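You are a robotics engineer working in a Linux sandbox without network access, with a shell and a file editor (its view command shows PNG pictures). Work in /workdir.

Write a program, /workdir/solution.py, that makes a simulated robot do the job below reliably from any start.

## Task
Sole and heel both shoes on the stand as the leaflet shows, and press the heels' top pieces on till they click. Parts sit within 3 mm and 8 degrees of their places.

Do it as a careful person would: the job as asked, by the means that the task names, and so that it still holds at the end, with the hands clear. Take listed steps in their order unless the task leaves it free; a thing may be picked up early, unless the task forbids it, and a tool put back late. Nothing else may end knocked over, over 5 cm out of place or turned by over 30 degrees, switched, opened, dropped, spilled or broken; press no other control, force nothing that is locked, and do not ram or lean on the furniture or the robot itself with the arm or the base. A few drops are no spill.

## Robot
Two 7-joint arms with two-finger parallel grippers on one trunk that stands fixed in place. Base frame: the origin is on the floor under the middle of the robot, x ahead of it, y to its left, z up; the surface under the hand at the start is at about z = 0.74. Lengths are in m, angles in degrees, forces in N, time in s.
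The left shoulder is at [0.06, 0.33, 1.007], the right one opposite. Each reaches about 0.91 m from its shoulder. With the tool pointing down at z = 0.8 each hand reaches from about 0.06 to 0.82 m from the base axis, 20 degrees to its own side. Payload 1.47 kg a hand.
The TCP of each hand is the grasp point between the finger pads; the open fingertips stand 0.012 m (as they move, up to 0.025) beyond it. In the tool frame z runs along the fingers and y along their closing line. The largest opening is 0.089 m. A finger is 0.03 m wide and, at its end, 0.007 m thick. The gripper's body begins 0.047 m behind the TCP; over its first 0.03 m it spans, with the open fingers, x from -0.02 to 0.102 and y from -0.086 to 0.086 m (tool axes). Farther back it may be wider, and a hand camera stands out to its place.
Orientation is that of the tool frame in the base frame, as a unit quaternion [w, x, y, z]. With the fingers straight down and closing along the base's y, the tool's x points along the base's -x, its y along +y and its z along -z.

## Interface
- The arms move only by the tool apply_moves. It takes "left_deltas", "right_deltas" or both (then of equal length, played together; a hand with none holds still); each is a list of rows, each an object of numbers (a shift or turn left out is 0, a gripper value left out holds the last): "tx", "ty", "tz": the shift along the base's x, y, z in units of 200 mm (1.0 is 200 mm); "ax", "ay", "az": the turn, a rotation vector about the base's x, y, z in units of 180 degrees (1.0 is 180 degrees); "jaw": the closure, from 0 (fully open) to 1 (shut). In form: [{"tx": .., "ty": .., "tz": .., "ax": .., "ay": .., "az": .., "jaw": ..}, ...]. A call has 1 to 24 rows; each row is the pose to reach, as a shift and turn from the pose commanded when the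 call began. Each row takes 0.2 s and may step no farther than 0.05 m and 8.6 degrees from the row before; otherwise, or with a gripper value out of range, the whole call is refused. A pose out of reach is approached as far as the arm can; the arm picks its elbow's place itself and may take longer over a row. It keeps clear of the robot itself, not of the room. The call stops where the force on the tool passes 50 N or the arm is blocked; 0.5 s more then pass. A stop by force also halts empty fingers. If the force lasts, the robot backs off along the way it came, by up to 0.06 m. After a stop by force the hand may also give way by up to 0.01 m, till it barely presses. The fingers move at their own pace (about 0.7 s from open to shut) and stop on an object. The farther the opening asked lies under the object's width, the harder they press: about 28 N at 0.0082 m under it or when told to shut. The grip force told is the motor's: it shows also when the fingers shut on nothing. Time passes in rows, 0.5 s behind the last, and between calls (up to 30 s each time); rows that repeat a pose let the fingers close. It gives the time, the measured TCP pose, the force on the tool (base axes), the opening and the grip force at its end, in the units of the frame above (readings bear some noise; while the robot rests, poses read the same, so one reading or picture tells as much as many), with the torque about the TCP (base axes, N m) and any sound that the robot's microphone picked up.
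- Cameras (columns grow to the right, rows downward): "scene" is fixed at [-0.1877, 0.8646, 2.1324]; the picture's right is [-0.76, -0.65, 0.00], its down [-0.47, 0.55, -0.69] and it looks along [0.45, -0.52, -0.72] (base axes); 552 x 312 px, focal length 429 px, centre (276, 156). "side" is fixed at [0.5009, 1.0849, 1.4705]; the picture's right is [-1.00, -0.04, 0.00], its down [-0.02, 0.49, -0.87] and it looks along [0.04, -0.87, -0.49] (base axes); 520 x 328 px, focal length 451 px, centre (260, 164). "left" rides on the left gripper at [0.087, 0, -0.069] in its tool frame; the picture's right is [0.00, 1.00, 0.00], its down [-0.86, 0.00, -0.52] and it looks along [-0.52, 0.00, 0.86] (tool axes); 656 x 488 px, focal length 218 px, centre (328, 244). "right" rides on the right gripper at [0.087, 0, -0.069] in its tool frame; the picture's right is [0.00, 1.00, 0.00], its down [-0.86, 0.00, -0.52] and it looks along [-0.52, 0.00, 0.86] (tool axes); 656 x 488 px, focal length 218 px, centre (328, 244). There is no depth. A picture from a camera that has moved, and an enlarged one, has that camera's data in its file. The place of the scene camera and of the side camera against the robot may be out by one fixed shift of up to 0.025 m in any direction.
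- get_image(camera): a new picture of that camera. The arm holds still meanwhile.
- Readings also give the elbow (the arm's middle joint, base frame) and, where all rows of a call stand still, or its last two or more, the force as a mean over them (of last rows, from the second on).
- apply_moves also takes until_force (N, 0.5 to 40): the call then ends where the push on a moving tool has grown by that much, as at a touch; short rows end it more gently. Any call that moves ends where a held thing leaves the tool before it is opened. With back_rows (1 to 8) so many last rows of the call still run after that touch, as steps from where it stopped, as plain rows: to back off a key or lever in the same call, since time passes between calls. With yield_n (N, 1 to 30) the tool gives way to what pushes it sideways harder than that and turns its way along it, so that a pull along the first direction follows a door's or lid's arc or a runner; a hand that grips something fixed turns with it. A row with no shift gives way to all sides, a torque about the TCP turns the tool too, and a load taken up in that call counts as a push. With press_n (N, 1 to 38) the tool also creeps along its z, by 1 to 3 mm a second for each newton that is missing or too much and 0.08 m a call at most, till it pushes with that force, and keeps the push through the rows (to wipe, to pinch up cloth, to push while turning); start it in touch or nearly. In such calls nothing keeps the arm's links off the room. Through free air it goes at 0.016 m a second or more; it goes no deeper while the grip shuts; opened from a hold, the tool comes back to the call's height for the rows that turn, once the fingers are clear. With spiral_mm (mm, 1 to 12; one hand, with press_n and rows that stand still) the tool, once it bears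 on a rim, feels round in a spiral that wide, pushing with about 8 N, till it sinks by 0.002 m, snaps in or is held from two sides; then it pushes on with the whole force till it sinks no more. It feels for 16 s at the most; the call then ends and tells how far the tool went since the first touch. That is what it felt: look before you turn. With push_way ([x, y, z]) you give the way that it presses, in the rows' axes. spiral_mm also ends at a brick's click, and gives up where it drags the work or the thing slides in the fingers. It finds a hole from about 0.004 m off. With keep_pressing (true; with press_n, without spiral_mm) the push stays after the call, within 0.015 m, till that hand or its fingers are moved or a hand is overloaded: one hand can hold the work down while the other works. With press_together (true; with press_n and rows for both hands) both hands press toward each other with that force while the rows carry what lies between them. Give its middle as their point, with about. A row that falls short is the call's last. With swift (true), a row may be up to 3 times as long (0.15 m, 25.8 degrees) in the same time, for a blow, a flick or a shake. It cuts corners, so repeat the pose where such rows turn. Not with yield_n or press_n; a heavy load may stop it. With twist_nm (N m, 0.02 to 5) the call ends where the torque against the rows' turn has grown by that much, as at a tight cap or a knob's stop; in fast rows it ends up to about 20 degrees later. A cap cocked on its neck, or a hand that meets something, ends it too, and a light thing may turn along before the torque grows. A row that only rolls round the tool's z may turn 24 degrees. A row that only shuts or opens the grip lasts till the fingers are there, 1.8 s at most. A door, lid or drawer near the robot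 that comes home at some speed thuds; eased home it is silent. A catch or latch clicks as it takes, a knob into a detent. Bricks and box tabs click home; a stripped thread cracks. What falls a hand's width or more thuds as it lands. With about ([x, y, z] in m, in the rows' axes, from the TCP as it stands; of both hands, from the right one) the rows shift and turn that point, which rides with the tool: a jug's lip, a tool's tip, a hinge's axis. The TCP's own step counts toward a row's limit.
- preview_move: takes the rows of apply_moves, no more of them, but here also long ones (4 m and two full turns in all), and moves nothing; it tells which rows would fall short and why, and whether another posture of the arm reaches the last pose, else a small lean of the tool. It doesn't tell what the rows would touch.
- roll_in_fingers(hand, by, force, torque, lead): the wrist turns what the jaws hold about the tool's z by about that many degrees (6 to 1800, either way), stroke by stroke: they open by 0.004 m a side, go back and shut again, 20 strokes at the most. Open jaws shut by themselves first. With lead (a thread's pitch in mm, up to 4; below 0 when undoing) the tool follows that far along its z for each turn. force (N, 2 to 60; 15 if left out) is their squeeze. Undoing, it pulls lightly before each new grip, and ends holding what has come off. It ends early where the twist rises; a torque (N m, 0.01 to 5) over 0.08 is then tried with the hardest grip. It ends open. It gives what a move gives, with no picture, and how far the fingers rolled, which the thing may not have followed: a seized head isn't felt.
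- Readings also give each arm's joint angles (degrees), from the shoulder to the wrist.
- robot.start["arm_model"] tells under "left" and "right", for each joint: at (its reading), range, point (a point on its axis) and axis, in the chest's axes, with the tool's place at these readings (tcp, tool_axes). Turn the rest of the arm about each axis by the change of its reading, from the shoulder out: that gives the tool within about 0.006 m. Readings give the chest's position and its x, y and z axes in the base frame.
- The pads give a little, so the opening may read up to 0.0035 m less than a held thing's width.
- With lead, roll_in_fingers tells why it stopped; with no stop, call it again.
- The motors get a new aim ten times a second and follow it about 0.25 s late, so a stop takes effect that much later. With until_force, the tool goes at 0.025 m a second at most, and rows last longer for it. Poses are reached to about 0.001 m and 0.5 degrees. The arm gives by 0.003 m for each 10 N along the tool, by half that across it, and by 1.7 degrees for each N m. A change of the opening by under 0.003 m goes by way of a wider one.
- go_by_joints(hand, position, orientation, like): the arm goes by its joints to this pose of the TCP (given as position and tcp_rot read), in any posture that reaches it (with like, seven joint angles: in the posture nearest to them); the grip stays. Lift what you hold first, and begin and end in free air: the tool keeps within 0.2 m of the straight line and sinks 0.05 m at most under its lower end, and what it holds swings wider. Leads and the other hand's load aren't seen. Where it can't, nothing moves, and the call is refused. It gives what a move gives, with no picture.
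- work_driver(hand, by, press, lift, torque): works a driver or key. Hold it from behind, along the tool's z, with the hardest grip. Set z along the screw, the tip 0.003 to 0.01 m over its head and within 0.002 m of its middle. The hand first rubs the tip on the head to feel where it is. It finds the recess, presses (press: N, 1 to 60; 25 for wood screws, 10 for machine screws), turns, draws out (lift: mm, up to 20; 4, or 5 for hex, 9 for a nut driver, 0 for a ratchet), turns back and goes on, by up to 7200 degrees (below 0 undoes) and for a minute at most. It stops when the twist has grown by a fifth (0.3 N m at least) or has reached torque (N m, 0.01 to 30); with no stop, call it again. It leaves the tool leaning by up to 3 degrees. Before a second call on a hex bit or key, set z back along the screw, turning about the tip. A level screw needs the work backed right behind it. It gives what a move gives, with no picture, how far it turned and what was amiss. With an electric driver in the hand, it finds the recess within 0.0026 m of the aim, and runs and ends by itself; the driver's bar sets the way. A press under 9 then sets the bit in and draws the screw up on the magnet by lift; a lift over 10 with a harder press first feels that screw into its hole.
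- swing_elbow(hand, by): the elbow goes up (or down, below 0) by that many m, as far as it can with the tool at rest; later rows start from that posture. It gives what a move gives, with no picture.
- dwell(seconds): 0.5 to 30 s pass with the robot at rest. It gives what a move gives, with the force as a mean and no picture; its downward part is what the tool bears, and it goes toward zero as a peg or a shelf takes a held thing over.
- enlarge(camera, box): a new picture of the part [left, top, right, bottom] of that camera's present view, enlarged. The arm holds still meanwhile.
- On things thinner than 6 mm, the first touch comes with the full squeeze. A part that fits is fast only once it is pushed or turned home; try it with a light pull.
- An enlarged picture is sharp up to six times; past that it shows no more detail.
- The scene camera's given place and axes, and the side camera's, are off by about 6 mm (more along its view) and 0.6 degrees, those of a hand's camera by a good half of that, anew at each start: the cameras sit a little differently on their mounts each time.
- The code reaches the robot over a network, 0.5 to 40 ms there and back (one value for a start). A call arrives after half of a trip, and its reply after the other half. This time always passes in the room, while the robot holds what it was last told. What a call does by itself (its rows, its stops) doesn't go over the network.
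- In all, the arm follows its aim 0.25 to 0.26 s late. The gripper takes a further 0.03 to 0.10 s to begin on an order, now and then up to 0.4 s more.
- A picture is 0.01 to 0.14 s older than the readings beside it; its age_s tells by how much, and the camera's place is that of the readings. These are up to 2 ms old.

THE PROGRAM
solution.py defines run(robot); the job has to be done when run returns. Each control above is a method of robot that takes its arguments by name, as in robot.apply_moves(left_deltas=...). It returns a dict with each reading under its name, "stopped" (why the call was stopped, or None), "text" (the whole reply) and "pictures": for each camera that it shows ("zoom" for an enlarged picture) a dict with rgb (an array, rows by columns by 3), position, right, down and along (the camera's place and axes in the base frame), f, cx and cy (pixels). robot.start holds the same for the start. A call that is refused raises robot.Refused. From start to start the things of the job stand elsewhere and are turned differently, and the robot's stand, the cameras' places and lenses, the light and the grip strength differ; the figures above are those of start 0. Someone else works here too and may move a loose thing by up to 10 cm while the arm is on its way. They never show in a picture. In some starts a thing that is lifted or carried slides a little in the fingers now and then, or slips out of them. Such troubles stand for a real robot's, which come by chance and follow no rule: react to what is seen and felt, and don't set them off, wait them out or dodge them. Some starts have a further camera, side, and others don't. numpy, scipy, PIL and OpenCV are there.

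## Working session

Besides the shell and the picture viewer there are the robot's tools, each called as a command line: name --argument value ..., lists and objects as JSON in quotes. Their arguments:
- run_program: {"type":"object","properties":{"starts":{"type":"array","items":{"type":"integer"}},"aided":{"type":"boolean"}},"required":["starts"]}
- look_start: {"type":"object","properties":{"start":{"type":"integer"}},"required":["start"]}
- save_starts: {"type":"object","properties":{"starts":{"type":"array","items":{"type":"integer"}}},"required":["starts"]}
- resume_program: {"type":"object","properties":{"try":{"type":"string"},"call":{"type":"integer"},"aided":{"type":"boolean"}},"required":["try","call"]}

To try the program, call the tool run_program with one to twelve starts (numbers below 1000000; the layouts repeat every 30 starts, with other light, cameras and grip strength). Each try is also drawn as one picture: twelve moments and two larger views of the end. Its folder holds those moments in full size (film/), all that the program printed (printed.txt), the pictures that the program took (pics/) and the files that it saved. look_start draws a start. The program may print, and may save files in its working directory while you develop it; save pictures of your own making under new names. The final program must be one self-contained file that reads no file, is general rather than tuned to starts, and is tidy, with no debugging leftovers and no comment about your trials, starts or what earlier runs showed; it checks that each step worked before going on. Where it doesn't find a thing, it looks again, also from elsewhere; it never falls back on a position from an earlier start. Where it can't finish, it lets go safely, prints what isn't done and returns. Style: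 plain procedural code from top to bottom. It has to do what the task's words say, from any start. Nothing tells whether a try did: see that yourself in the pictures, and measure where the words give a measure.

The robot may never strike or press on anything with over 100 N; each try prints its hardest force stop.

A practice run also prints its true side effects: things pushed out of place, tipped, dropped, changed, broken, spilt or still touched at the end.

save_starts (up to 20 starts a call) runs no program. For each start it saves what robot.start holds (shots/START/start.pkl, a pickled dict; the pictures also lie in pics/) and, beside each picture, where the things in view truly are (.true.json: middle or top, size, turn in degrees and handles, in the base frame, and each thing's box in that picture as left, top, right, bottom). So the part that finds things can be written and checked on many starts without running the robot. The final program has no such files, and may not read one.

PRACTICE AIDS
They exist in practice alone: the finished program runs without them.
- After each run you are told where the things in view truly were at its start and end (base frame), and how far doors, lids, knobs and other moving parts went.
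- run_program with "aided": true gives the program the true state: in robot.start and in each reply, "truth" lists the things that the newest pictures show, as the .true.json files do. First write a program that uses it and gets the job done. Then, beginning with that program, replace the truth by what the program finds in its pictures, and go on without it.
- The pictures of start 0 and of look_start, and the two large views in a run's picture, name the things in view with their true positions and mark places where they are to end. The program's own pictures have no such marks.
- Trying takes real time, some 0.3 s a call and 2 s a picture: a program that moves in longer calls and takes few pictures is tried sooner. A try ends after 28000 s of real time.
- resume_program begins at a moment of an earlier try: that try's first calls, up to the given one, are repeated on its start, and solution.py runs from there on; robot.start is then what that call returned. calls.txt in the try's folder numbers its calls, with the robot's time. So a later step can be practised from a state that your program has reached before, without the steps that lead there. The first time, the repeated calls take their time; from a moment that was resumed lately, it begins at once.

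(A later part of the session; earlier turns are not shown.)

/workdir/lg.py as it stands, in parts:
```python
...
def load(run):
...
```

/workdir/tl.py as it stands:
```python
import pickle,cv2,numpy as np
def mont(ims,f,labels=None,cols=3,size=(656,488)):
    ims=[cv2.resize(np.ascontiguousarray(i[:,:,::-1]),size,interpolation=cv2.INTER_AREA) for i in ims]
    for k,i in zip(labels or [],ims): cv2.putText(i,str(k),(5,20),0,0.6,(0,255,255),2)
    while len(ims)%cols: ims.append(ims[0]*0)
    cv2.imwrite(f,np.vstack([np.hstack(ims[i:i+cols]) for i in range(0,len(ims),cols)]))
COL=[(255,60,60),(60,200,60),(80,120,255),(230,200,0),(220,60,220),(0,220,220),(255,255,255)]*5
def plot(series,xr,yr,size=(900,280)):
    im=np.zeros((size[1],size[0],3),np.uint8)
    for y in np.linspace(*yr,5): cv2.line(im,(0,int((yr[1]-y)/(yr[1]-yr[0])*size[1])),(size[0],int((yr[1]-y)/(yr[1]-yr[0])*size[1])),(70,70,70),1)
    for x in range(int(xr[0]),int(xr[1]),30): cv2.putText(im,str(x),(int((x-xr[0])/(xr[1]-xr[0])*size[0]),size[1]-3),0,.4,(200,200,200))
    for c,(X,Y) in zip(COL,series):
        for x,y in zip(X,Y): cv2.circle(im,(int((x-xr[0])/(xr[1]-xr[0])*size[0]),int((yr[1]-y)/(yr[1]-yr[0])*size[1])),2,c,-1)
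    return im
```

```bash
cd /workdir; cat src/b_robot.py | tail -n +421; cat src/z_dev.py; cat mk.sh; cat lg.py
```

```text
    set_fingers(arm, FULL_OPENING)
    placed = measure(arm, shape, seat, 0.012)
    if placed is not None:
        change = difference(seat, placed)
        note("check", np.round(change[:3] / MM, 2), np.round(np.degrees(change[3:]), 2))
    return placed


def is_seated(arm, shape, placed):
    seat = arm["shoe"] @ shape["seat"]
    errors = carry(placed, shape["rim"]) - carry(seat, shape["rim"])
    return np.linalg.norm((placed - seat)[:2, 3]) < 0.0025 and np.abs(errors[:, 2]).max() < 0.002


def ease_in(arm, shape, placed):
    """Helps a part down that hangs: the cork is pushed off the rim, others are pressed lightly."""
    seat = arm["shoe"] @ shape["seat"]
    if shape["name"] == "cork filler":
        downhill = np.r_[placed[:2, 2], 0] / (np.linalg.norm(placed[:2, 2]) + 1e-9)
        rim = carry(placed, shape["rim"])
        edge = np.r_[rim[np.argmin(rim @ downhill), :2], seat[2, 3] + 0.0015]
        start = fingertips_on(arm, pose(edge - 0.014 * downhill, yaw_of(arm["shoe"])))
        travel(arm, shifted(start, z=0.02), 0)
        if settle(arm, start, (2, 2, 0.6)):
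            stopped = move(arm, shifted(start, *(0.017 * downhill)), speed=0.008, force=4)
            note("swept", downhill, bool(stopped), (tool_of(arm) - start)[:3, 3] / MM, read(arm, "contact_force"))
    else:
        opening = 0.022
        spot = pose(placed[:3, 3], yaw_of(arm["shoe"]))
        if shape["name"] == "outsole":
            spot = pose(carry(placed @ np.linalg.inv(shape["seat"]), np.array([0.0, 0, shape["seat"][2, 3]])))
        if touch(arm, fingertips_on(arm, spot, opening), opening):
            move(arm, shifted(arm["aim"], z=-0.04), speed=0.01, force=8)
    rise(arm, 0.02)


def press_home(arm, shape):
    """Presses on the top piece with the shut fingertips, harder each time till it has clicked."""
    tool = fingertips_on(arm, arm["shoe"] @ shape["seat"])
    if touch(arm, shifted(tool, z=0.002)):
        for force in (12, 24, 36):
            play(arm, [{}] * 6, press_n=force, push_way=[0, 0, -1])
            note("press", force, (tool_of(arm) - tool)[:3, 3] / MM, read(arm, "contact_force"), arm["clicked"])
            if arm["clicked"]:
                break
        arm["aim"] = tool_of(arm)
    rise(arm, 0.03)


def fit_part(arm, shape):
    """Brings one part from the table to its seat on the shoe. Tells whether it is there."""
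    placed, arm["clicked"] = None, False
    for _ in range(4):
        placed = find_part(arm, shape, placed)
        if placed is None:
            return False
        note("found", placed)
        held = pick(arm, shape, placed)
        if held is None:
            continue
        source = shifted(arm["aim"], z=-0.03)
        if not place(arm, shape, held):
            note("NOT PLACED", is_holding(arm))
            if is_holding(arm):
                put_back(arm, shape, source)
                continue
            rise(arm, 0.02)
        placed = inspect(arm, shape)
        for _ in range(3):
            if placed is not None and not is_seated(arm, shape, placed) and shape["name"] != "top piece":
                ease_in(arm, shape, placed)
                placed = inspect(arm, shape)
        if placed is not None and shape["name"] == "top piece":
            press_home(arm, shape)
            placed = inspect(arm, shape)
            return arm["clicked"] and placed is not None and is_seated(arm, shape, placed)
        if placed is not None:
            return is_seated(arm, shape, placed)
    return False


def make_arm(robot, hand, reading):
    start = robot.start
    arm = {"robot": robot, "reading": reading, "hand": hand, "side": 1 if hand == "left" else -1,
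           "clicked": False, "shapes": make_shapes(hand), "mount": np.zeros(6), "shoe": pose((0.57, 0, TABLE_Z + SHOE_HEIGHT)),
           "shoulder": np.add(start["chest position"], start["arm_model"][hand]["point"][0])}
    arm["aim"] = tool_of(arm)
    arm["camera"] = np.linalg.inv(arm["aim"]) @ camera_of(start["pictures"][hand])
    return arm


def run(robot):
    reading = dict(robot.start)
    arms = [make_arm(robot, hand, reading) for hand in HANDS]
    for arm in arms:
        turn_camera_ahead(arm)
    stand_off(arms[1])
    to_do = [(arm, name) for name in ("shoe",) + STEPS for arm in arms]
    while to_do:
        arm, name = to_do[0]
        note("=====", arm["hand"], name)
        done = find_shoe(arm) if name == "shoe" else fit_part(arm, arm["shapes"][name])
        stand_off(arm)
        if not done:
            note("FAILED", arm["hand"], name)
            if name == "shoe":
                return
        to_do.pop(0)


import pickle as _pickle, time as _time
_LOG = []
_STATE = {"n": 0, "t": 0}


def note(*items):
    out = []
    if isinstance(items[0], str) and items[0] == "=====":
        _STATE["part"] = items[2]
    for item in items:
        if isinstance(item, np.ndarray) and item.shape == (4, 4):
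            e = Rotation.from_matrix(item[:3, :3]).as_euler("ZYX", degrees=True)
            out.append("[%.1f %.1f %.1f | %.1f %.1f %.1f]" % (*(item[:3, 3] * 1000), *e))
        elif isinstance(item, np.ndarray):
            out.append(str(np.round(item, 2).tolist()))
        elif isinstance(item, float):
            out.append("%.4g" % item)
        else:
            out.append(str(item))
    print("#%d %.0fs" % (_STATE["n"], _STATE["t"]), *out)
    _LOG.append(("note", _STATE["n"], items))


_command, _run = command, run


def command(arm, control, **arguments):
    reply = _command(arm, control, **arguments)
    _STATE["n"] += 1
    _STATE["t"] = reply.get("time_s", _STATE["t"])
    slim = {k: v for k, v in reply.items() if k != "pictures"}
    slim["pictures"] = {c: {k: (cv2.imencode(".png", v)[1] if k == "rgb" else v) for k, v in p.items()}
                        for c, p in reply.get("pictures", {}).items()}
    _LOG.append(("call", _STATE["n"], arm["hand"], control, arguments, slim))
    if "truth" in reply and control == "enlarge":
        cam = np.array(reply["pictures"]["zoom"]["position"])
        tr = reply["truth"]
        tr = tr["things"] if isinstance(tr, dict) else tr
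        key = _STATE.get("part", "xx").split()[0].replace("top", "top piece")
        tr = [t for t in tr if key in t["name"]]
        if tr:
            t = min(tr, key=lambda t: np.linalg.norm(np.array(t["centre"]) - cam))
            note("   truth", t["name"], t["centre"], t["yaw"], t["tilt"], t["foot_top_z"])
    if "truth" in reply and "part" in _STATE:
        tr = reply["truth"]
        tr = tr["things"] if isinstance(tr, dict) else tr
        _STATE.setdefault("seen", {})
        for t in tr:
            old = _STATE["seen"].setdefault(t["name"], [])
            if all(np.linalg.norm(np.subtract(t["centre"], c)) > 0.005 for c in old):
                if control == "get_image" and _STATE["part"] not in ("shoe",) and t["centre"][2] < 0.78 and len(old) >= (1 if "foot" in t["name"] else 2) or (t["centre"][2] < 0.77 and len(old) >= (1 if "foot" in t["name"] else 2)):
                    note("   NEW", t["name"], t["centre"], t["yaw"], t["tilt"])
                old.append(t["centre"])
    known = ("time_s", "left", "right", "chest")
    extra = [l for l in reply["text"].splitlines() if not l.startswith(known) and "times;" not in l and l != "taken" and "changed by as much" not in l and not l.startswith(("stops so far", "hardest press"))]
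    if extra:
        note("TEXT", extra)
    return reply


def run(robot):
    _LOG.append(("cams", {h: make_arm(robot, h, dict(robot.start))["camera"] for h in HANDS}))
    try:
        _run(robot)
    finally:
        _pickle.dump(_LOG, open("log.pkl", "wb"))
        print("cpu", _time.process_time(), "elbow", min(e[5]["right_elbow"][1] for e in _LOG[4:] if e[0] == "call" and "right_elbow" in e[5]))
cd /workdir; cat src/a_vision.py src/b_robot.py src/z_dev.py > solution.py; python3 -c "import ast;ast.parse(open('solution.py').read())"
import sys,time,json,pickle; sys.path.insert(0,'src')
import numpy as np, cv2
from tl import *
exec(open('src/a_vision.py').read())
def pp(T):
    e=Rotation.from_matrix(T[:3,:3]).as_euler('ZYX',degrees=True); return '%.1f %.1f %.1f | %.2f %.2f %.2f'%(*(T[:3,3]*1000),*e)
SH={h:make_shapes(h) for h in HANDS}
def toolr(r,h):
    w,x,y,z=r[h+'_tcp_rot']; T=pose(r[h+'_position']); T[:3,:3]=Rotation.from_quat([x,y,z,w]).as_matrix(); return T
def load(run):
    import glob
    d=glob.glob('runs/%03d_*'%run)[0] if isinstance(run,int) else 'runs/'+run
    L=pickle.load(open(d+'/log.pkl','rb')); views={}; last={}; notes=[]; calls={}
    cams={}
    for e in L:
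        if e[0]=='note': notes.append(e[1:]); continue
        if e[0]=='cams': cams=e[1]; continue
        _,n,h,c,a,r=e; last.update(r); calls[n]=(h,c,a,r)
        for k,p in r['pictures'].items():
            p=dict(p); p['rgb']=cv2.imdecode(p['rgb'],1)
            cam=cams.get(h)
            if cam is None: cam=np.linalg.inv(toolr(last,h))@camera_of(p)
            v=make_view(p,cam,last[h+'_grip_width']); v['hand']=h; v['rgb']=p['rgb']; v['read']=toolr(last,h); views[n]=v
    return views,notes,calls
def draw(v,mount,shape,T,gain=1.2):
    im=np.clip(v['rgb']*gain,0,255).astype(np.uint8).copy()
    e=find_edges(v,mount,shape,T,MM)
    if e is None: return im
    m=misses(v,mount,T,e); uv=project(v,mount,carry(T,e[0]))[0]
    for p,a,w,s in zip(uv,m,e[4],e[3]): cv2.circle(im,(int(p[0]*16),int(p[1]*16)),20,(0,255,0) if w>0 and abs(a)<max(0.4e-3,.7*s) else (255,0,0) if w>0 else (0,0,255),-1,cv2.LINE_AA,4)
    return im
def mounts(notes):
    M=[n[1] for n in notes if isinstance(n[1][0],str) and n[1][0]=='shoe']
    return {h:(np.r_[m[2]*1e-3,np.radians(m[3])],m[1]) for h,m in zip(HANDS,M[-2:])}
```

```bash
cd /workdir; for s in 1 2 3 5 7 8 9 10; do echo "#### $s"; grep -nE "NEW|TEXT|NOT PLACED|AWKWARD|FAILED|swept|early stop|enter True|doubtful|cpu" runs/019_start$s/printed.txt | grep -v "heard: snap" | cut -c1-230; done
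```

```text
#### 1
34:#82 140s   enter True [0.28, 0.05, 11.57] [-0.6, 0.0, -0.1] [0.01, 0.01, -0.01]
101:#184 299s   enter True [-0.06, 0.33, 2.46] [-1.7, 0.7, -0.2] [0.0, 0.02, 0.06]
265:#426 679s   enter True [1.07, -1.05, 5.27] [-0.4, 0.2, -0.2] [-0.03, 0.01, 0.02]
269:#430 684s   enter True [-0.12, -0.08, 2.98] [-0.5, 0.5, -1.1] [0.03, 0.04, 0.02]
282:cpu 45.905354633 elbow -0.3404
#### 2
127:#224 362s   enter True [0.16, 0.07, 39.82] [-1.0, 0.1, 0.3] [0.02, -0.01, 0.0]
147:#252 408s   enter True [-0.3, 0.16, 29.61] [0.0, 0.3, -1.4] [-0.03, -0.01, 0.0]
244:#394 625s    NEW black heel top piece [0.559, 0.365, 0.755] 21 8
245:#394 625s TEXT ['heard: thud', 'stopped in row 8 (left hand): the held thing left the tool; the commanded pose is now the measured one']
247:#394 625s NOT PLACED False
277:#441 686s    NEW black heel top piece [0.557, 0.378, 0.754] 20 8
281:#447 696s FAILED left top piece
307:cpu 56.164345858 elbow -0.3448
#### 3
80:#152 242s   early stop [-0.3, 0.49, 12.02] [-0.6, 0.1, -0.1]
135:#231 374s   enter True [-0.58, -0.06, 39.39] [-0.5, -0.6, -0.4] [0.0, -0.01, -0.01]
152:#254 411s TEXT ['heard: thud', 'stopped in row 7 (left hand): the held thing left the tool; the commanded pose is now the measured one']
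154:#254 411s NOT PLACED False
212:#344 551s    NEW orange heel lift [0.766, -0.259, 0.755] -23 16
213:#344 551s TEXT ['stopped in row 7 (right hand): the held thing left the tool; the commanded pose is now the measured one']
215:#344 551s NOT PLACED False
218:#352 564s doubtful 1.245 [772.3 -258.1 748.7 | -19.7 1.4 -1.3]
224:#356 571s AWKWARD
228:#359 574s AWKWARD
232:#361 574s AWKWARD
233:#363 579s FAILED right orange lift
245:#379 604s   enter True [0.12, 0.2, 13.0] [0.2, -0.9, 0.1] [-0.02, 0.02, 0.0]
279:#437 698s FAILED right red lift
288:#447 711s TEXT ['stopped in row 6 (left hand): the held thing left the tool; the commanded pose is now the measured one']
290:#450 717s NOT PLACED False
304:#471 749s   enter True [0.02, 0.32, 0.54] [-0.2, 0.2, -1.2] [-0.02, -0.06, 0.0]
333:cpu 65.538279146 elbow -0.3368
#### 5
112:#199 314s    NEW right-foot treaded outsole [0.666, -0.299, 0.758] 0 0
232:#376 594s   enter True [0.46, -0.37, 12.41] [-0.2, 0.4, -0.6] [0.01, 0.0, 0.01]
261:#413 651s AWKWARD
269:#424 670s    NEW black heel top piece [0.588, 0.251, 0.759] -43 0
270:#424 670s TEXT ['heard: thud', 'stopped in row 9 (left hand): the held thing left the tool; the commanded pose is now the measured one']
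272:#424 670s NOT PLACED False
314:cpu 60.634264909 elbow -0.3542
#### 7
18:#57 103s   enter True [0.29, -0.2, 11.62] [-0.5, 0.6, -0.3] [-0.01, 0.02, -0.02]
83:#154 251s   early stop [0.11, -0.16, 34.91] [0.0, 0.9, -1.6]
276:cpu 48.84107604 elbow -0.3566
#### 8
158:#271 438s   enter True [0.04, 0.14, 30.81] [-0.3, 0.8, -0.1] [-0.02, 0.06, -0.01]
162:#275 444s   enter True [0.02, 0.24, 30.43] [-1.2, -0.2, 0.4] [0.02, 0.03, -0.03]
275:cpu 43.030379191 elbow -0.3438
#### 9
24:#66 116s TEXT ['the right forearm leant on something, up to 11 N']
25:#67 118s TEXT ['the right forearm leant on something, up to 54 N', 'stopped in row 4 (right hand): the arm was blocked (forearm on something outside); the commanded pose is now the measured one']
27:#69 120s TEXT ['the right forearm leant on something, up to 46 N', 'stopped in row 3 (right hand): the arm was blocked; the commanded pose is now the measured one']
247:#402 640s   enter True [0.79, -0.2, 3.27] [-1.1, 0.4, 0.4] [0.01, -0.01, 0.0]
280:cpu 45.736822804 elbow -0.3696
#### 10
86:#165 263s   enter True [-0.45, -0.36, 4.05] [1.4, 0.1, -1.1] [0.04, 0.1, -0.01]
199:#333 534s    NEW orange heel lift [0.739, -0.404, 0.755] 24 17
200:#333 534s TEXT ['stopped in row 7 (right hand): the held thing left the tool; the commanded pose is now the measured one']
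202:#333 534s NOT PLACED False
205:#341 548s doubtful 1.348 [744.3 -403.0 754.8 | 19.4 0.4 1.1]
211:#345 556s AWKWARD
215:#348 559s AWKWARD
219:#350 559s AWKWARD
220:#352 567s FAILED right orange lift
262:#421 679s FAILED right red lift
287:#455 734s AWKWARD
299:#470 760s   enter True [0.1, 0.21, 0.45] [0.4, -0.9, -1.0] [0.08, -0.07, 0.01]
307:cpu 61.287829017 elbow -0.3785
```

```bash
cd /workdir; sed -n 1,32p runs/019_start9/printed.txt | cut -c1-260; cat t11.py; python3 t11.py 019_start9 56 75
```

```text
#3 10s ===== left shoe
#17 32s first [590.4 75.4 870.2 | 0.0 0.0 -0.0] [-1.13, 1.42, -1.29] [-0.01, 0.05, -0.19] [0.82, 0.76, 0.84, 0.81, 0.66, 0.66]
#20 38s shoe [590.4 75.4 871.0 | 0.0 0.0 -0.0] [-1.17, 1.75, -2.1] [0.02, 0.07, -0.2] [0.82, 0.74, 0.82, 0.8, 0.65, 0.66]
#22 43s ===== right shoe
#36 66s first [590.4 -44.9 871.3 | 0.1 0.0 -0.0] [-0.81, -1.24, 2.66] [-0.1, -0.1, 0.08] [0.75, 0.76, 0.85, 0.71, 0.78, 0.68]
#39 72s shoe [590.4 -44.9 870.9 | 0.1 0.0 -0.0] [-0.83, -1.41, 3.11] [-0.12, -0.09, 0.08] [0.75, 0.75, 0.83, 0.69, 0.78, 0.68]
#41 78s ===== left shank
#42 78s found [788.5 441.7 754.7 | 5.7 0.4 -0.6]
#45 83s    truth blue shank [0.786, 0.44, 0.757] 6 0 [0.754, 0.76]
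#45 83s measure [786.4 439.8 759.8 | 5.7 0.0 0.0] 0.9786
#47 85s    truth blue shank [0.786, 0.44, 0.757] 6 0 [0.754, 0.76]
#47 85s measure [786.3 439.6 759.9 | 5.7 0.0 -0.0] 0.9929
#49 88s   settle [0.01, 0.42, 0.19] False [-0.3, 0.6, 0.4]
#50 89s grip 0.015 0.0147 21 [-0.4, 0.4, 0.0] [10.1, 57.8, -28.4, 71.9, 36.3, 40.0, -21.9]
#54 98s travel None [55.6, 32.1, -37.4, 93.5, 16.1, 44.3, 15.6]
#55 98s    truth blue shank [0.662, 0.072, 0.896] 0 0 [0.893, 0.9]
#55 98s in hand [0.08, 0.44, 0.47] [-0.11, -0.35, -0.04] 0.863 0.0147 [662.4 72.1 899.6 | 0.0 -0.4 -0.3]
#57 102s   enter False [-0.4, 0.37, 6.51] [0.2, 0.3, -1.4] [-0.05, -0.05, -0.01]
#62 109s    truth blue shank [0.662, 0.071, 0.868] 0 0 [0.865, 0.871]
#62 109s measure [662.2 71.5 871.0 | 0.1 0.0 -0.0] 0.8929
#62 109s check [-0.21, -0.01, 0.05] [0.01, 0.0, 0.08]
#64 114s ===== right shank
#65 114s found [719.5 -360.5 755.9 | 7.4 0.6 -0.1]
#66 116s TEXT ['the right forearm leant on something, up to 11 N']
#67 118s TEXT ['the right forearm leant on something, up to 54 N', 'stopped in row 4 (right hand): the arm was blocked (forearm on something outside); the commanded pose is now the measured one']
#68 118s found [717.8 -360.1 758.6 | 7.6 -1.3 -0.1]
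#69 120s TEXT ['the right forearm leant on something, up to 46 N', 'stopped in row 3 (right hand): the arm was blocked; the commanded pose is now the measured one']
#70 120s found [718.0 -360.2 761.2 | 7.3 -2.2 -0.1]
#72 122s    truth blue shank [0.718, -0.36, 0.757] 7 0 [0.754, 0.76]
#72 122s measure [718.2 -360.3 759.9 | 7.4 -0.0 -0.0] 0.9786
#74 124s    truth blue shank [0.718, -0.36, 0.757] 7 0 [0.754, 0.76]
#74 124s measure [718.3 -360.1 760.0 | 7.4 0.0 -0.0] 0.9857
import pickle,sys,numpy as np
from lg import *
d,a0,a1=sys.argv[1],int(sys.argv[2]),int(sys.argv[3])
L=pickle.load(open('runs/%s/log.pkl'%d,'rb'))
for e in L:
    if e[0]=='call' and a0<=e[1]<=a1:
        _,n,h,c,a,r=e
        if c not in('apply_moves','swing_elbow','go_by_joints'): print(n,c); continue
        rows=a.get(h+'_deltas',[{}]); l=rows[-1]
        T=toolr(r,h)@pose(roll=180)
        print(n,h,c[:5],a.get('until_force'),len(rows),np.round([l.get(k,0)*200 for k in('tx','ty','tz')],1),np.round([l.get(k,0)*180 for k in('ax','ay','az')]),'->',pp(T),r[h+'_contact_force'],r[h+'_grip_width'],r[h+'_joint angles'],'elb',np.round(r[h+'_elbow'],2),str(r['stopped'])[:60])
56 left apply 6 5 [  0.1  -0.5 -11.5] [0. 0. 0.] -> 661.9 71.1 909.7 | 0.20 -17.61 0.20 [-0.5, 0.5, 0.1] 0.0147 [55.3, 33.1, -36.8, 93.9, 16.6, 43.4, 15.5] elb [0.2  0.19 1.23] None
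57 left apply 6 11 [  0.2   0.1 -10.3] [ 0. -0. -0.] -> 662.2 71.8 899.9 | 0.20 -17.61 0.20 [0.2, 0.3, -1.4] 0.0147 [54.9, 33.8, -36.2, 94.4, 17.0, 42.2, 15.2] elb [0.2  0.19 1.23] None
58 left apply None 2 [0 0 0] [0 0 0] -> 662.2 71.8 900.1 | 0.20 -17.61 0.20 [0.4, 0.2, -0.3] 0.0269 [54.9, 33.8, -36.3, 94.4, 17.0, 42.2, 15.2] elb [0.2  0.19 1.23] None
59 left apply None 5 [ 0.  0. 20.] [0. 0. 0.] -> 663.2 72.1 920.0 | 0.20 -17.61 0.20 [-0.3, -0.4, 0.1] 0.0269 [55.0, 32.5, -36.8, 92.9, 15.9, 44.8, 15.7] elb [0.19 0.19 1.23] None
60 left apply None 8 [-0.3 -0.2 40.3] [-0. 18. -0.] -> 662.6 71.4 959.3 | -0.23 -0.11 -0.11 [0.0, 0.5, 0.0] 0.0269 [40.6, 43.3, -30.9, 60.9, 21.0, 80.7, 13.4] elb [0.25 0.2  1.19] None
61 left apply None 2 [0 0 0] [0 0 0] -> 662.6 71.3 959.3 | -0.23 -0.11 -0.11 [0.5, 0.2, -0.3] 0.089 [40.6, 43.3, -30.9, 60.9, 21.0, 80.7, 13.4] elb [0.25 0.2  1.19] None
62 enlarge
63 left apply None 2 [ 0.  0. 16.] [0. 0. 0.] -> 662.5 71.1 975.3 | -0.23 -0.11 -0.11 [-0.1, 0.7, 0.2] 0.089 [39.9, 43.3, -30.7, 58.0, 20.7, 83.3, 13.8] elb [0.26 0.2  1.19] None
64 left apply None 14 [-62.5 274.1  75.2] [  0. -20.   0.] -> 600.1 344.9 1051.5 | -0.12 -19.81 0.02 [-0.2, -0.1, 0.5] 0.089 [44.6, -4.3, -45.1, 113.0, -3.4, 50.3, 0.7] elb [0.09 0.34 1.3 ] None
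65 get_image
66 right apply None 6 [119.7 -45.7 -74.9] [-0.  2.  7.] -> 720.0 -361.5 977.7 | 7.57 -17.97 -0.15 [-0.2, -0.1, -0.5] 0.0265 [-17.8, 25.1, 17.4, 89.0, -5.5, 49.2, -7.7] elb [ 0.22 -0.37  1.25] None
67 right apply None 8 [-1.000e-01  3.000e-01 -1.177e+02] [ 0.  0. -0.] -> 720.2 -357.0 945.8 | 7.83 -17.98 -0.31 [0.2, 0.4, -0.3] 0.0265 [-17.1, 26.5, 16.9, 92.2, -6.2, 44.6, -7.1] elb [ 0.23 -0.37  1.25] stopped in row 4 (right hand): the arm was blocked (forearm 
68 get_image
69 right apply None 7 [ -2.4  -3.1 -84.4] [ 0.  0. -0.] -> 720.2 -356.9 927.3 | 7.85 -18.20 -0.45 [0.8, -0.4, -0.7] 0.0265 [-11.9, 26.9, 10.5, 94.0, -2.6, 41.5, -9.3] elb [ 0.24 -0.36  1.25] stopped in row 3 (right hand): the arm was blocked; the comm
70 get_image
71 right apply None 7 [ -2.2  -3.3 -63.2] [ 0.  0. -0.] -> 719.1 -359.8 864.3 | 7.23 -17.74 -0.20 [0.5, 0.2, -0.4] 0.0265 [-11.6, 31.7, 9.7, 97.2, -3.2, 34.1, -8.9] elb [ 0.26 -0.36  1.23] None
72 enlarge
73 right apply None 6 [ -0.1  -0.2 -51.4] [ 0. -0.  0.] -> 718.7 -360.8 813.2 | 7.17 -18.10 0.13 [0.2, -0.4, -0.3] 0.0265 [-11.5, 36.5, 9.2, 99.0, -3.6, 27.2, -9.2] elb [ 0.28 -0.36  1.21] None
74 enlarge
75 right apply None 4 [ -0.1   0.3 -18. ] [-0.  0.  0.] -> 717.4 -360.2 794.9 | 7.75 -17.88 0.17 [0.3, 0.6, -0.3] 0.0265 [-11.4, 38.4, 9.2, 99.2, -3.8, 25.4, -9.6] elb [ 0.28 -0.37  1.2 ] None
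```

```bash
cd /workdir; sed -n 232,282p runs/019_start2/printed.txt | cut -c1-260; echo; sed -n 143,165p runs/019_start3/printed.txt | cut -c1-260; echo;  sed -n 202,234p runs/019_start3/printed.txt | cut -c1-260
```

```text
#376 599s   set False [-0.25, 0.02, 0.34] [-0.2, -0.7, 2.0]
#381 605s    truth red heel lift [0.638, -0.045, 0.911] 0 0 [0.906, 0.915]
#381 605s measure [642.1 -44.1 915.0 | 0.2 -0.0 0.0] 0.9412
#381 605s check [-0.51, 0.09, -0.04] [-0.0, 0.01, 0.24]
#382 608s ===== left top piece
#383 608s found [513.4 402.1 765.2 | 1.6 -0.3 -1.4]
#386 613s    truth black heel top piece [0.509, 0.401, 0.759] 2 0 [0.754, 0.763]
#386 613s measure [511.9 402.1 763.0 | 2.2 -0.0 0.0] 1
#388 615s    truth black heel top piece [0.509, 0.401, 0.759] 2 0 [0.754, 0.763]
#388 615s measure [511.7 402.0 763.0 | 2.2 -0.0 0.0] 1
#390 618s   settle [-0.58, 0.37, -0.03] False [-0.5, -0.3, 0.3]
#391 620s grip 0.05 0.0501 26.7 [-2.4, 0.1, 1.9] [18.3, 18.6, -26.8, 131.1, 15.6, 33.1, -18.2]
#394 625s    NEW black heel top piece [0.559, 0.365, 0.755] 21 8
#394 625s TEXT ['heard: thud', 'stopped in row 8 (left hand): the held thing left the tool; the commanded pose is now the measured one']
#394 625s travel stopped in row 8 (left hand): the held thing left the tool; the commanded pose is now the measured one [28.4, 11.3, -19.3, 102.3, 4.1, 67.6, 8.6]
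#394 625s NOT PLACED False
#398 631s    truth black heel top piece [0.559, 0.365, 0.755] 21 8 [0.744, 0.765]
#398 631s measure [648.0 75.8 922.7 | -0.3 2.9 0.3] 0.9919
#400 634s found [563.4 365.8 763.3 | 21.9 -0.7 1.3]
#403 639s    truth black heel top piece [0.559, 0.365, 0.755] 21 8 [0.744, 0.765]
#403 639s measure [560.9 365.4 759.2 | 21.0 -6.3 5.8] 0.9355
#405 642s    truth black heel top piece [0.559, 0.365, 0.755] 21 8 [0.744, 0.765]
#405 642s measure [560.8 365.4 759.0 | 21.0 -6.2 5.9] 0.9435
#407 645s   settle [0.21, 0.45, 6.03] True [-0.2, -0.4, 0.1]
#409 647s   settle [0.61, -1.45, 4.53] True [0.3, -0.5, 1.9]
#411 649s   settle [2.01, -3.45, 2.63] False [-1.0, -2.7, 7.2]
#413 652s   settle [1.51, -2.95, 3.33] False [-0.2, -4.8, 11.3]
#415 654s   settle [1.41, -2.25, 2.53] False [-0.6, -8.8, 16.0]
#415 654s grip 0.05 0.0649 7 [-0.6, -8.8, 16.0] [23.0, 23.8, -24.5, 125.5, 5.0, 28.5, 17.5]
#418 656s found [563.3 369.9 760.6 | 22.0 -0.5 3.0]
#420 659s    truth black heel top piece [0.557, 0.368, 0.755] 21 8 [0.744, 0.765]
#420 659s measure [559.2 368.7 759.2 | 20.6 -6.3 5.8] 0.9355
#422 661s    truth black heel top piece [0.557, 0.368, 0.755] 21 8 [0.744, 0.765]
#422 661s measure [559.1 368.5 759.2 | 20.6 -6.2 5.9] 0.9355
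#424 665s   settle [0.83, -2.02, 4.38] True [-0.4, -0.3, 1.2]
#426 667s   settle [0.43, -2.02, 4.18] True [-1.0, -0.5, 1.8]
#428 669s   settle [1.63, -2.32, 3.38] False [-1.3, -3.8, 6.8]
#430 672s   settle [1.03, -0.52, 4.88] True [-0.8, -0.4, 3.4]
#430 672s grip 0.05 0.0619 0.6 [-0.8, -0.4, 3.4] [22.4, 23.0, -24.3, 126.0, 3.6, 28.8, 17.8]
#433 674s found [552.5 369.8 749.0 | 20.9 -1.4 1.0]
#435 677s    truth black heel top piece [0.557, 0.368, 0.755] 21 8 [0.744, 0.765]
#435 677s measure [552.5 368.5 746.6 | 20.8 0.0 0.0] 0.6613
#437 680s    truth black heel top piece [0.557, 0.368, 0.755] 21 8 [0.744, 0.765]
#437 680s measure [553.5 368.8 751.4 | 21.1 -2.3 6.1] 0.7742
#439 684s   settle [-0.2, -0.49, 12.99] True [-1.1, -0.2, 2.2]
#441 686s    NEW black heel top piece [0.557, 0.378, 0.754] 20 8
#441 686s   settle [2.7, 1.91, 7.99] True [-1.4, 1.5, 1.6]
#443 688s   settle [2.3, 1.61, 6.89] True [-2.4, 2.9, 3.4]
#443 688s grip 0.05 0.0638 1.9 [-2.4, 2.9, 3.4] [21.1, 24.9, -23.8, 123.0, 6.3, 33.7, 15.6]
#447 696s FAILED left top piece
#447 696s ===== right top piece

#241 389s check [0.07, 0.22, 0.0] [-0.01, 0.03, -0.08]
#243 394s ===== left brown lift
#244 394s found [785.1 355.0 770.7 | 8.9 0.5 -0.5]
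#247 399s    truth brown heel lift [0.783, 0.355, 0.758] 9 0 [0.754, 0.763]
#247 399s measure [787.3 355.6 762.6 | 9.4 -0.0 -0.0] 0.865
#249 401s    truth brown heel lift [0.783, 0.355, 0.758] 9 0 [0.754, 0.763]
#249 401s measure [787.5 356.0 763.1 | 9.2 0.0 -0.0] 0.9693
#251 405s   settle [0.18, -0.15, 0.2] False [-0.5, -0.2, -0.2]
#252 406s grip 0.0575 0.0577 24.7 [0.0, -1.6, -0.6] [-0.4, 52.8, -1.6, 75.4, -2.6, 34.2, 9.9]
#254 411s TEXT ['heard: thud', 'stopped in row 7 (left hand): the held thing left the tool; the commanded pose is now the measured one']
#254 411s travel stopped in row 7 (left hand): the held thing left the tool; the commanded pose is now the measured one [-0.5, 40.7, -1.4, 63.1, -2.0, 58.6, 8.5]
#254 411s NOT PLACED False
#259 418s    truth brown heel lift [0.781, 0.355, 0.758] 9 0 [0.754, 0.763]
#259 418s measure [544.6 75.6 893.5 | 0.3 -0.0 -0.0] 0.9448
#262 423s found [783.8 355.8 769.5 | 9.3 0.6 -0.7]
#265 428s    truth brown heel lift [0.781, 0.355, 0.758] 9 0 [0.754, 0.763]
#265 428s measure [785.4 356.3 762.8 | 9.7 -0.1 -0.8] 0.9571
#267 431s    truth brown heel lift [0.781, 0.355, 0.758] 9 0 [0.754, 0.763]
#267 431s measure [785.6 356.9 763.0 | 9.6 0.0 -0.0] 0.9755
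#269 434s   settle [-0.12, 0.01, 0.39] False [0.0, 1.7, 0.3]
#270 436s grip 0.0575 0.0577 24.7 [-0.5, 0.4, 2.0] [2.1, 52.5, -5.2, 76.0, 2.6, 34.0, 7.2]
#274 444s travel None [27.4, 4.4, 3.0, 117.8, -12.9, 42.9, 38.5]
#275 444s    truth brown heel lift [0.536, 0.076, 0.941] 0 0 [0.936, 0.945]

#331 530s measure [542.0 75.2 906.3 | -0.0 -0.0 -0.0] 0.962
#331 530s check [0.42, -0.2, 0.04] [0.02, 0.0, -0.16]
#333 534s ===== right orange lift
#334 534s found [736.0 -268.9 762.1 | 1.9 1.7 0.9]
#337 539s    truth orange heel lift [0.731, -0.269, 0.758] 1 0 [0.754, 0.763]
#337 539s measure [735.2 -269.1 762.9 | 1.5 -0.0 -0.0] 0.7278
#339 542s    truth orange heel lift [0.731, -0.269, 0.758] 1 0 [0.754, 0.763]
#339 542s measure [735.5 -269.1 763.0 | 1.5 -0.0 -0.0] 0.7532
#341 546s   settle [-0.16, 0.15, 0.24] False [0.0, -0.8, -0.4]
#342 547s grip 0.055 0.0548 25 [0.6, 0.4, 0.0] [5.8, 43.0, -0.5, 93.3, -2.4, 25.9, 6.0]
#344 551s    NEW orange heel lift [0.766, -0.259, 0.755] -23 16
#344 551s TEXT ['stopped in row 7 (right hand): the held thing left the tool; the commanded pose is now the measured one']
#344 551s travel stopped in row 7 (right hand): the held thing left the tool; the commanded pose is now the measured one [5.5, 28.5, 0.0, 86.2, -1.8, 47.1, 5.0]
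#344 551s NOT PLACED False
#349 558s    truth orange heel lift [0.538, 0.075, 0.902] 0 0 [0.897, 0.906]
#349 558s measure [545.5 -44.3 903.6 | -0.3 -1.2 -0.1] 0.9051
#352 564s doubtful 1.245 [772.3 -258.1 748.7 | -19.7 1.4 -1.3]
#353 564s    truth orange heel lift [0.766, -0.259, 0.755] -23 16 [0.74, 0.771]
#353 564s measure [771.4 -259.8 757.4 | -23.5 13.7 -8.9] 0.6076
#353 564s found [771.4 -259.8 757.4 | -23.5 13.7 -8.9]
#356 571s    truth orange heel lift [0.766, -0.259, 0.755] -23 16 [0.74, 0.771]
#356 571s measure [770.6 -259.9 758.6 | -23.3 13.8 -8.7] 0.9684
#356 571s AWKWARD
#357 571s found [767.0 -258.8 755.8 | -23.1 2.7 -1.8]
#359 574s    truth orange heel lift [0.766, -0.259, 0.755] -23 16 [0.74, 0.771]
#359 574s measure [770.6 -260.0 758.6 | -23.3 14.0 -9.4] 0.981
#359 574s AWKWARD
#360 574s found [766.8 -259.0 755.5 | -22.9 2.2 -1.4]
#361 574s    truth orange heel lift [0.766, -0.259, 0.755] -23 16 [0.74, 0.771]
#361 574s measure [770.7 -260.0 758.6 | -23.3 14.0 -9.3] 0.9747
#361 574s AWKWARD
#363 579s FAILED right orange lift
#363 579s ===== left red lift
```

```bash
cd /workdir; ls shots/9/pics runs/019_start9 runs/019_start9/film; cat tl.py; python3 -c "
from tl import *
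import cv2,glob
ims=[cv2.imread(f)[...,::-1] for f in sorted(glob.glob('shots/9/pics/*.png')) if 'scene' in f or 'side' in f]
ims=[cv2.resize(i,None,fx=2.5,fy=2.5,interpolation=cv2.INTER_CUBIC) for i in ims]
print([i.shape for i in ims])
import numpy as np
w=max(i.shape[1] for i in ims)
cv2.imwrite('v/a.png',np.vstack([np.pad(i,((0,0),(0,w-i.shape[1]),(0,0))) for i in ims])[...,::-1])
"; cat shots/9/pics/*scene.true.json | python3 -c "
import json,sys
d=json.load(sys.stdin)
t=d['things'] if isinstance(d,dict) else d
for x in t: print(x['name'],x['centre'],x.get('size'),x['yaw'])
"
```

```text
runs/019_start9:
calls.txt
film
film.png
log.pkl
pics
printed.txt
solution.py

runs/019_start9/film:
00_0s.png
01_38s.png
02_64s.png
03_103s.png
04_131s.png
05_183s.png
06_229s.png
07_318s.png
08_395s.png
09_545s.png
10_640s.png
11_714s.png

shots/9/pics:
000_left.json
000_left.png
000_left.true.json
000_right.json
000_right.png
000_right.true.json
000_scene.json
000_scene.png
000_scene.true.json
000_side.json
000_side.png
000_side.true.json
import pickle,cv2,numpy as np
def mont(ims,f,labels=None,cols=3,size=(656,488)):
    ims=[cv2.resize(np.ascontiguousarray(i[:,:,::-1]),size,interpolation=cv2.INTER_AREA) for i in ims]
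    for k,i in zip(labels or [],ims): cv2.putText(i,str(k),(5,20),0,0.6,(0,255,255),2)
    while len(ims)%cols: ims.append(ims[0]*0)
    cv2.imwrite(f,np.vstack([np.hstack(ims[i:i+cols]) for i in range(0,len(ims),cols)]))
COL=[(255,60,60),(60,200,60),(80,120,255),(230,200,0),(220,60,220),(0,220,220),(255,255,255)]*5
def plot(series,xr,yr,size=(900,280)):
    im=np.zeros((size[1],size[0],3),np.uint8)
    for y in np.linspace(*yr,5): cv2.line(im,(0,int((yr[1]-y)/(yr[1]-yr[0])*size[1])),(size[0],int((yr[1]-y)/(yr[1]-yr[0])*size[1])),(70,70,70),1)
    for x in range(int(xr[0]),int(xr[1]),30): cv2.putText(im,str(x),(int((x-xr[0])/(xr[1]-xr[0])*size[0]),size[1]-3),0,.4,(200,200,200))
    for c,(X,Y) in zip(COL,series):
        for x,y in zip(X,Y): cv2.circle(im,(int((x-xr[0])/(xr[1]-xr[0])*size[0]),int((yr[1]-y)/(yr[1]-yr[0])*size[1])),2,c,-1)
    return im
[(780, 1380, 3), (820, 1300, 3)]
blue shank [0.718, -0.36, 0.757] [0.078, 0.015, 0.006] 7.0
right-foot cork filler [0.607, -0.375, 0.757] [0.077, 0.056, 0.006] 7.0
right-foot treaded outsole [0.59, -0.192, 0.758] [0.244, 0.088, 0.008] 7.0
cream heel lift [0.648, -0.287, 0.758] [0.062, 0.06, 0.009] 7.0
brown heel lift [0.486, -0.308, 0.758] [0.061, 0.058, 0.009] 7.0
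orange heel lift [0.731, -0.277, 0.758] [0.059, 0.055, 0.009] 7.0
red heel lift [0.569, -0.298, 0.758] [0.057, 0.052, 0.009] 7.0
blue shank [0.786, 0.44, 0.757] [0.078, 0.015, 0.006] 6.0
left-foot cork filler [0.675, 0.429, 0.757] [0.077, 0.056, 0.006] 6.0
left-foot treaded outsole [0.699, 0.247, 0.758] [0.244, 0.088, 0.008] 6.0
cream heel lift [0.653, 0.345, 0.758] [0.062, 0.06, 0.009] 6.0
brown heel lift [0.817, 0.361, 0.758] [0.061, 0.058, 0.009] 6.0
orange heel lift [0.573, 0.337, 0.758] [0.059, 0.055, 0.009] 6.0
red heel lift [0.737, 0.353, 0.758] [0.057, 0.052, 0.009] 6.0
black heel top piece [0.502, -0.388, 0.759] [0.055, 0.05, 0.01] 7.0
black heel top piece [0.569, 0.418, 0.759] [0.055, 0.05, 0.01] 6.0
```

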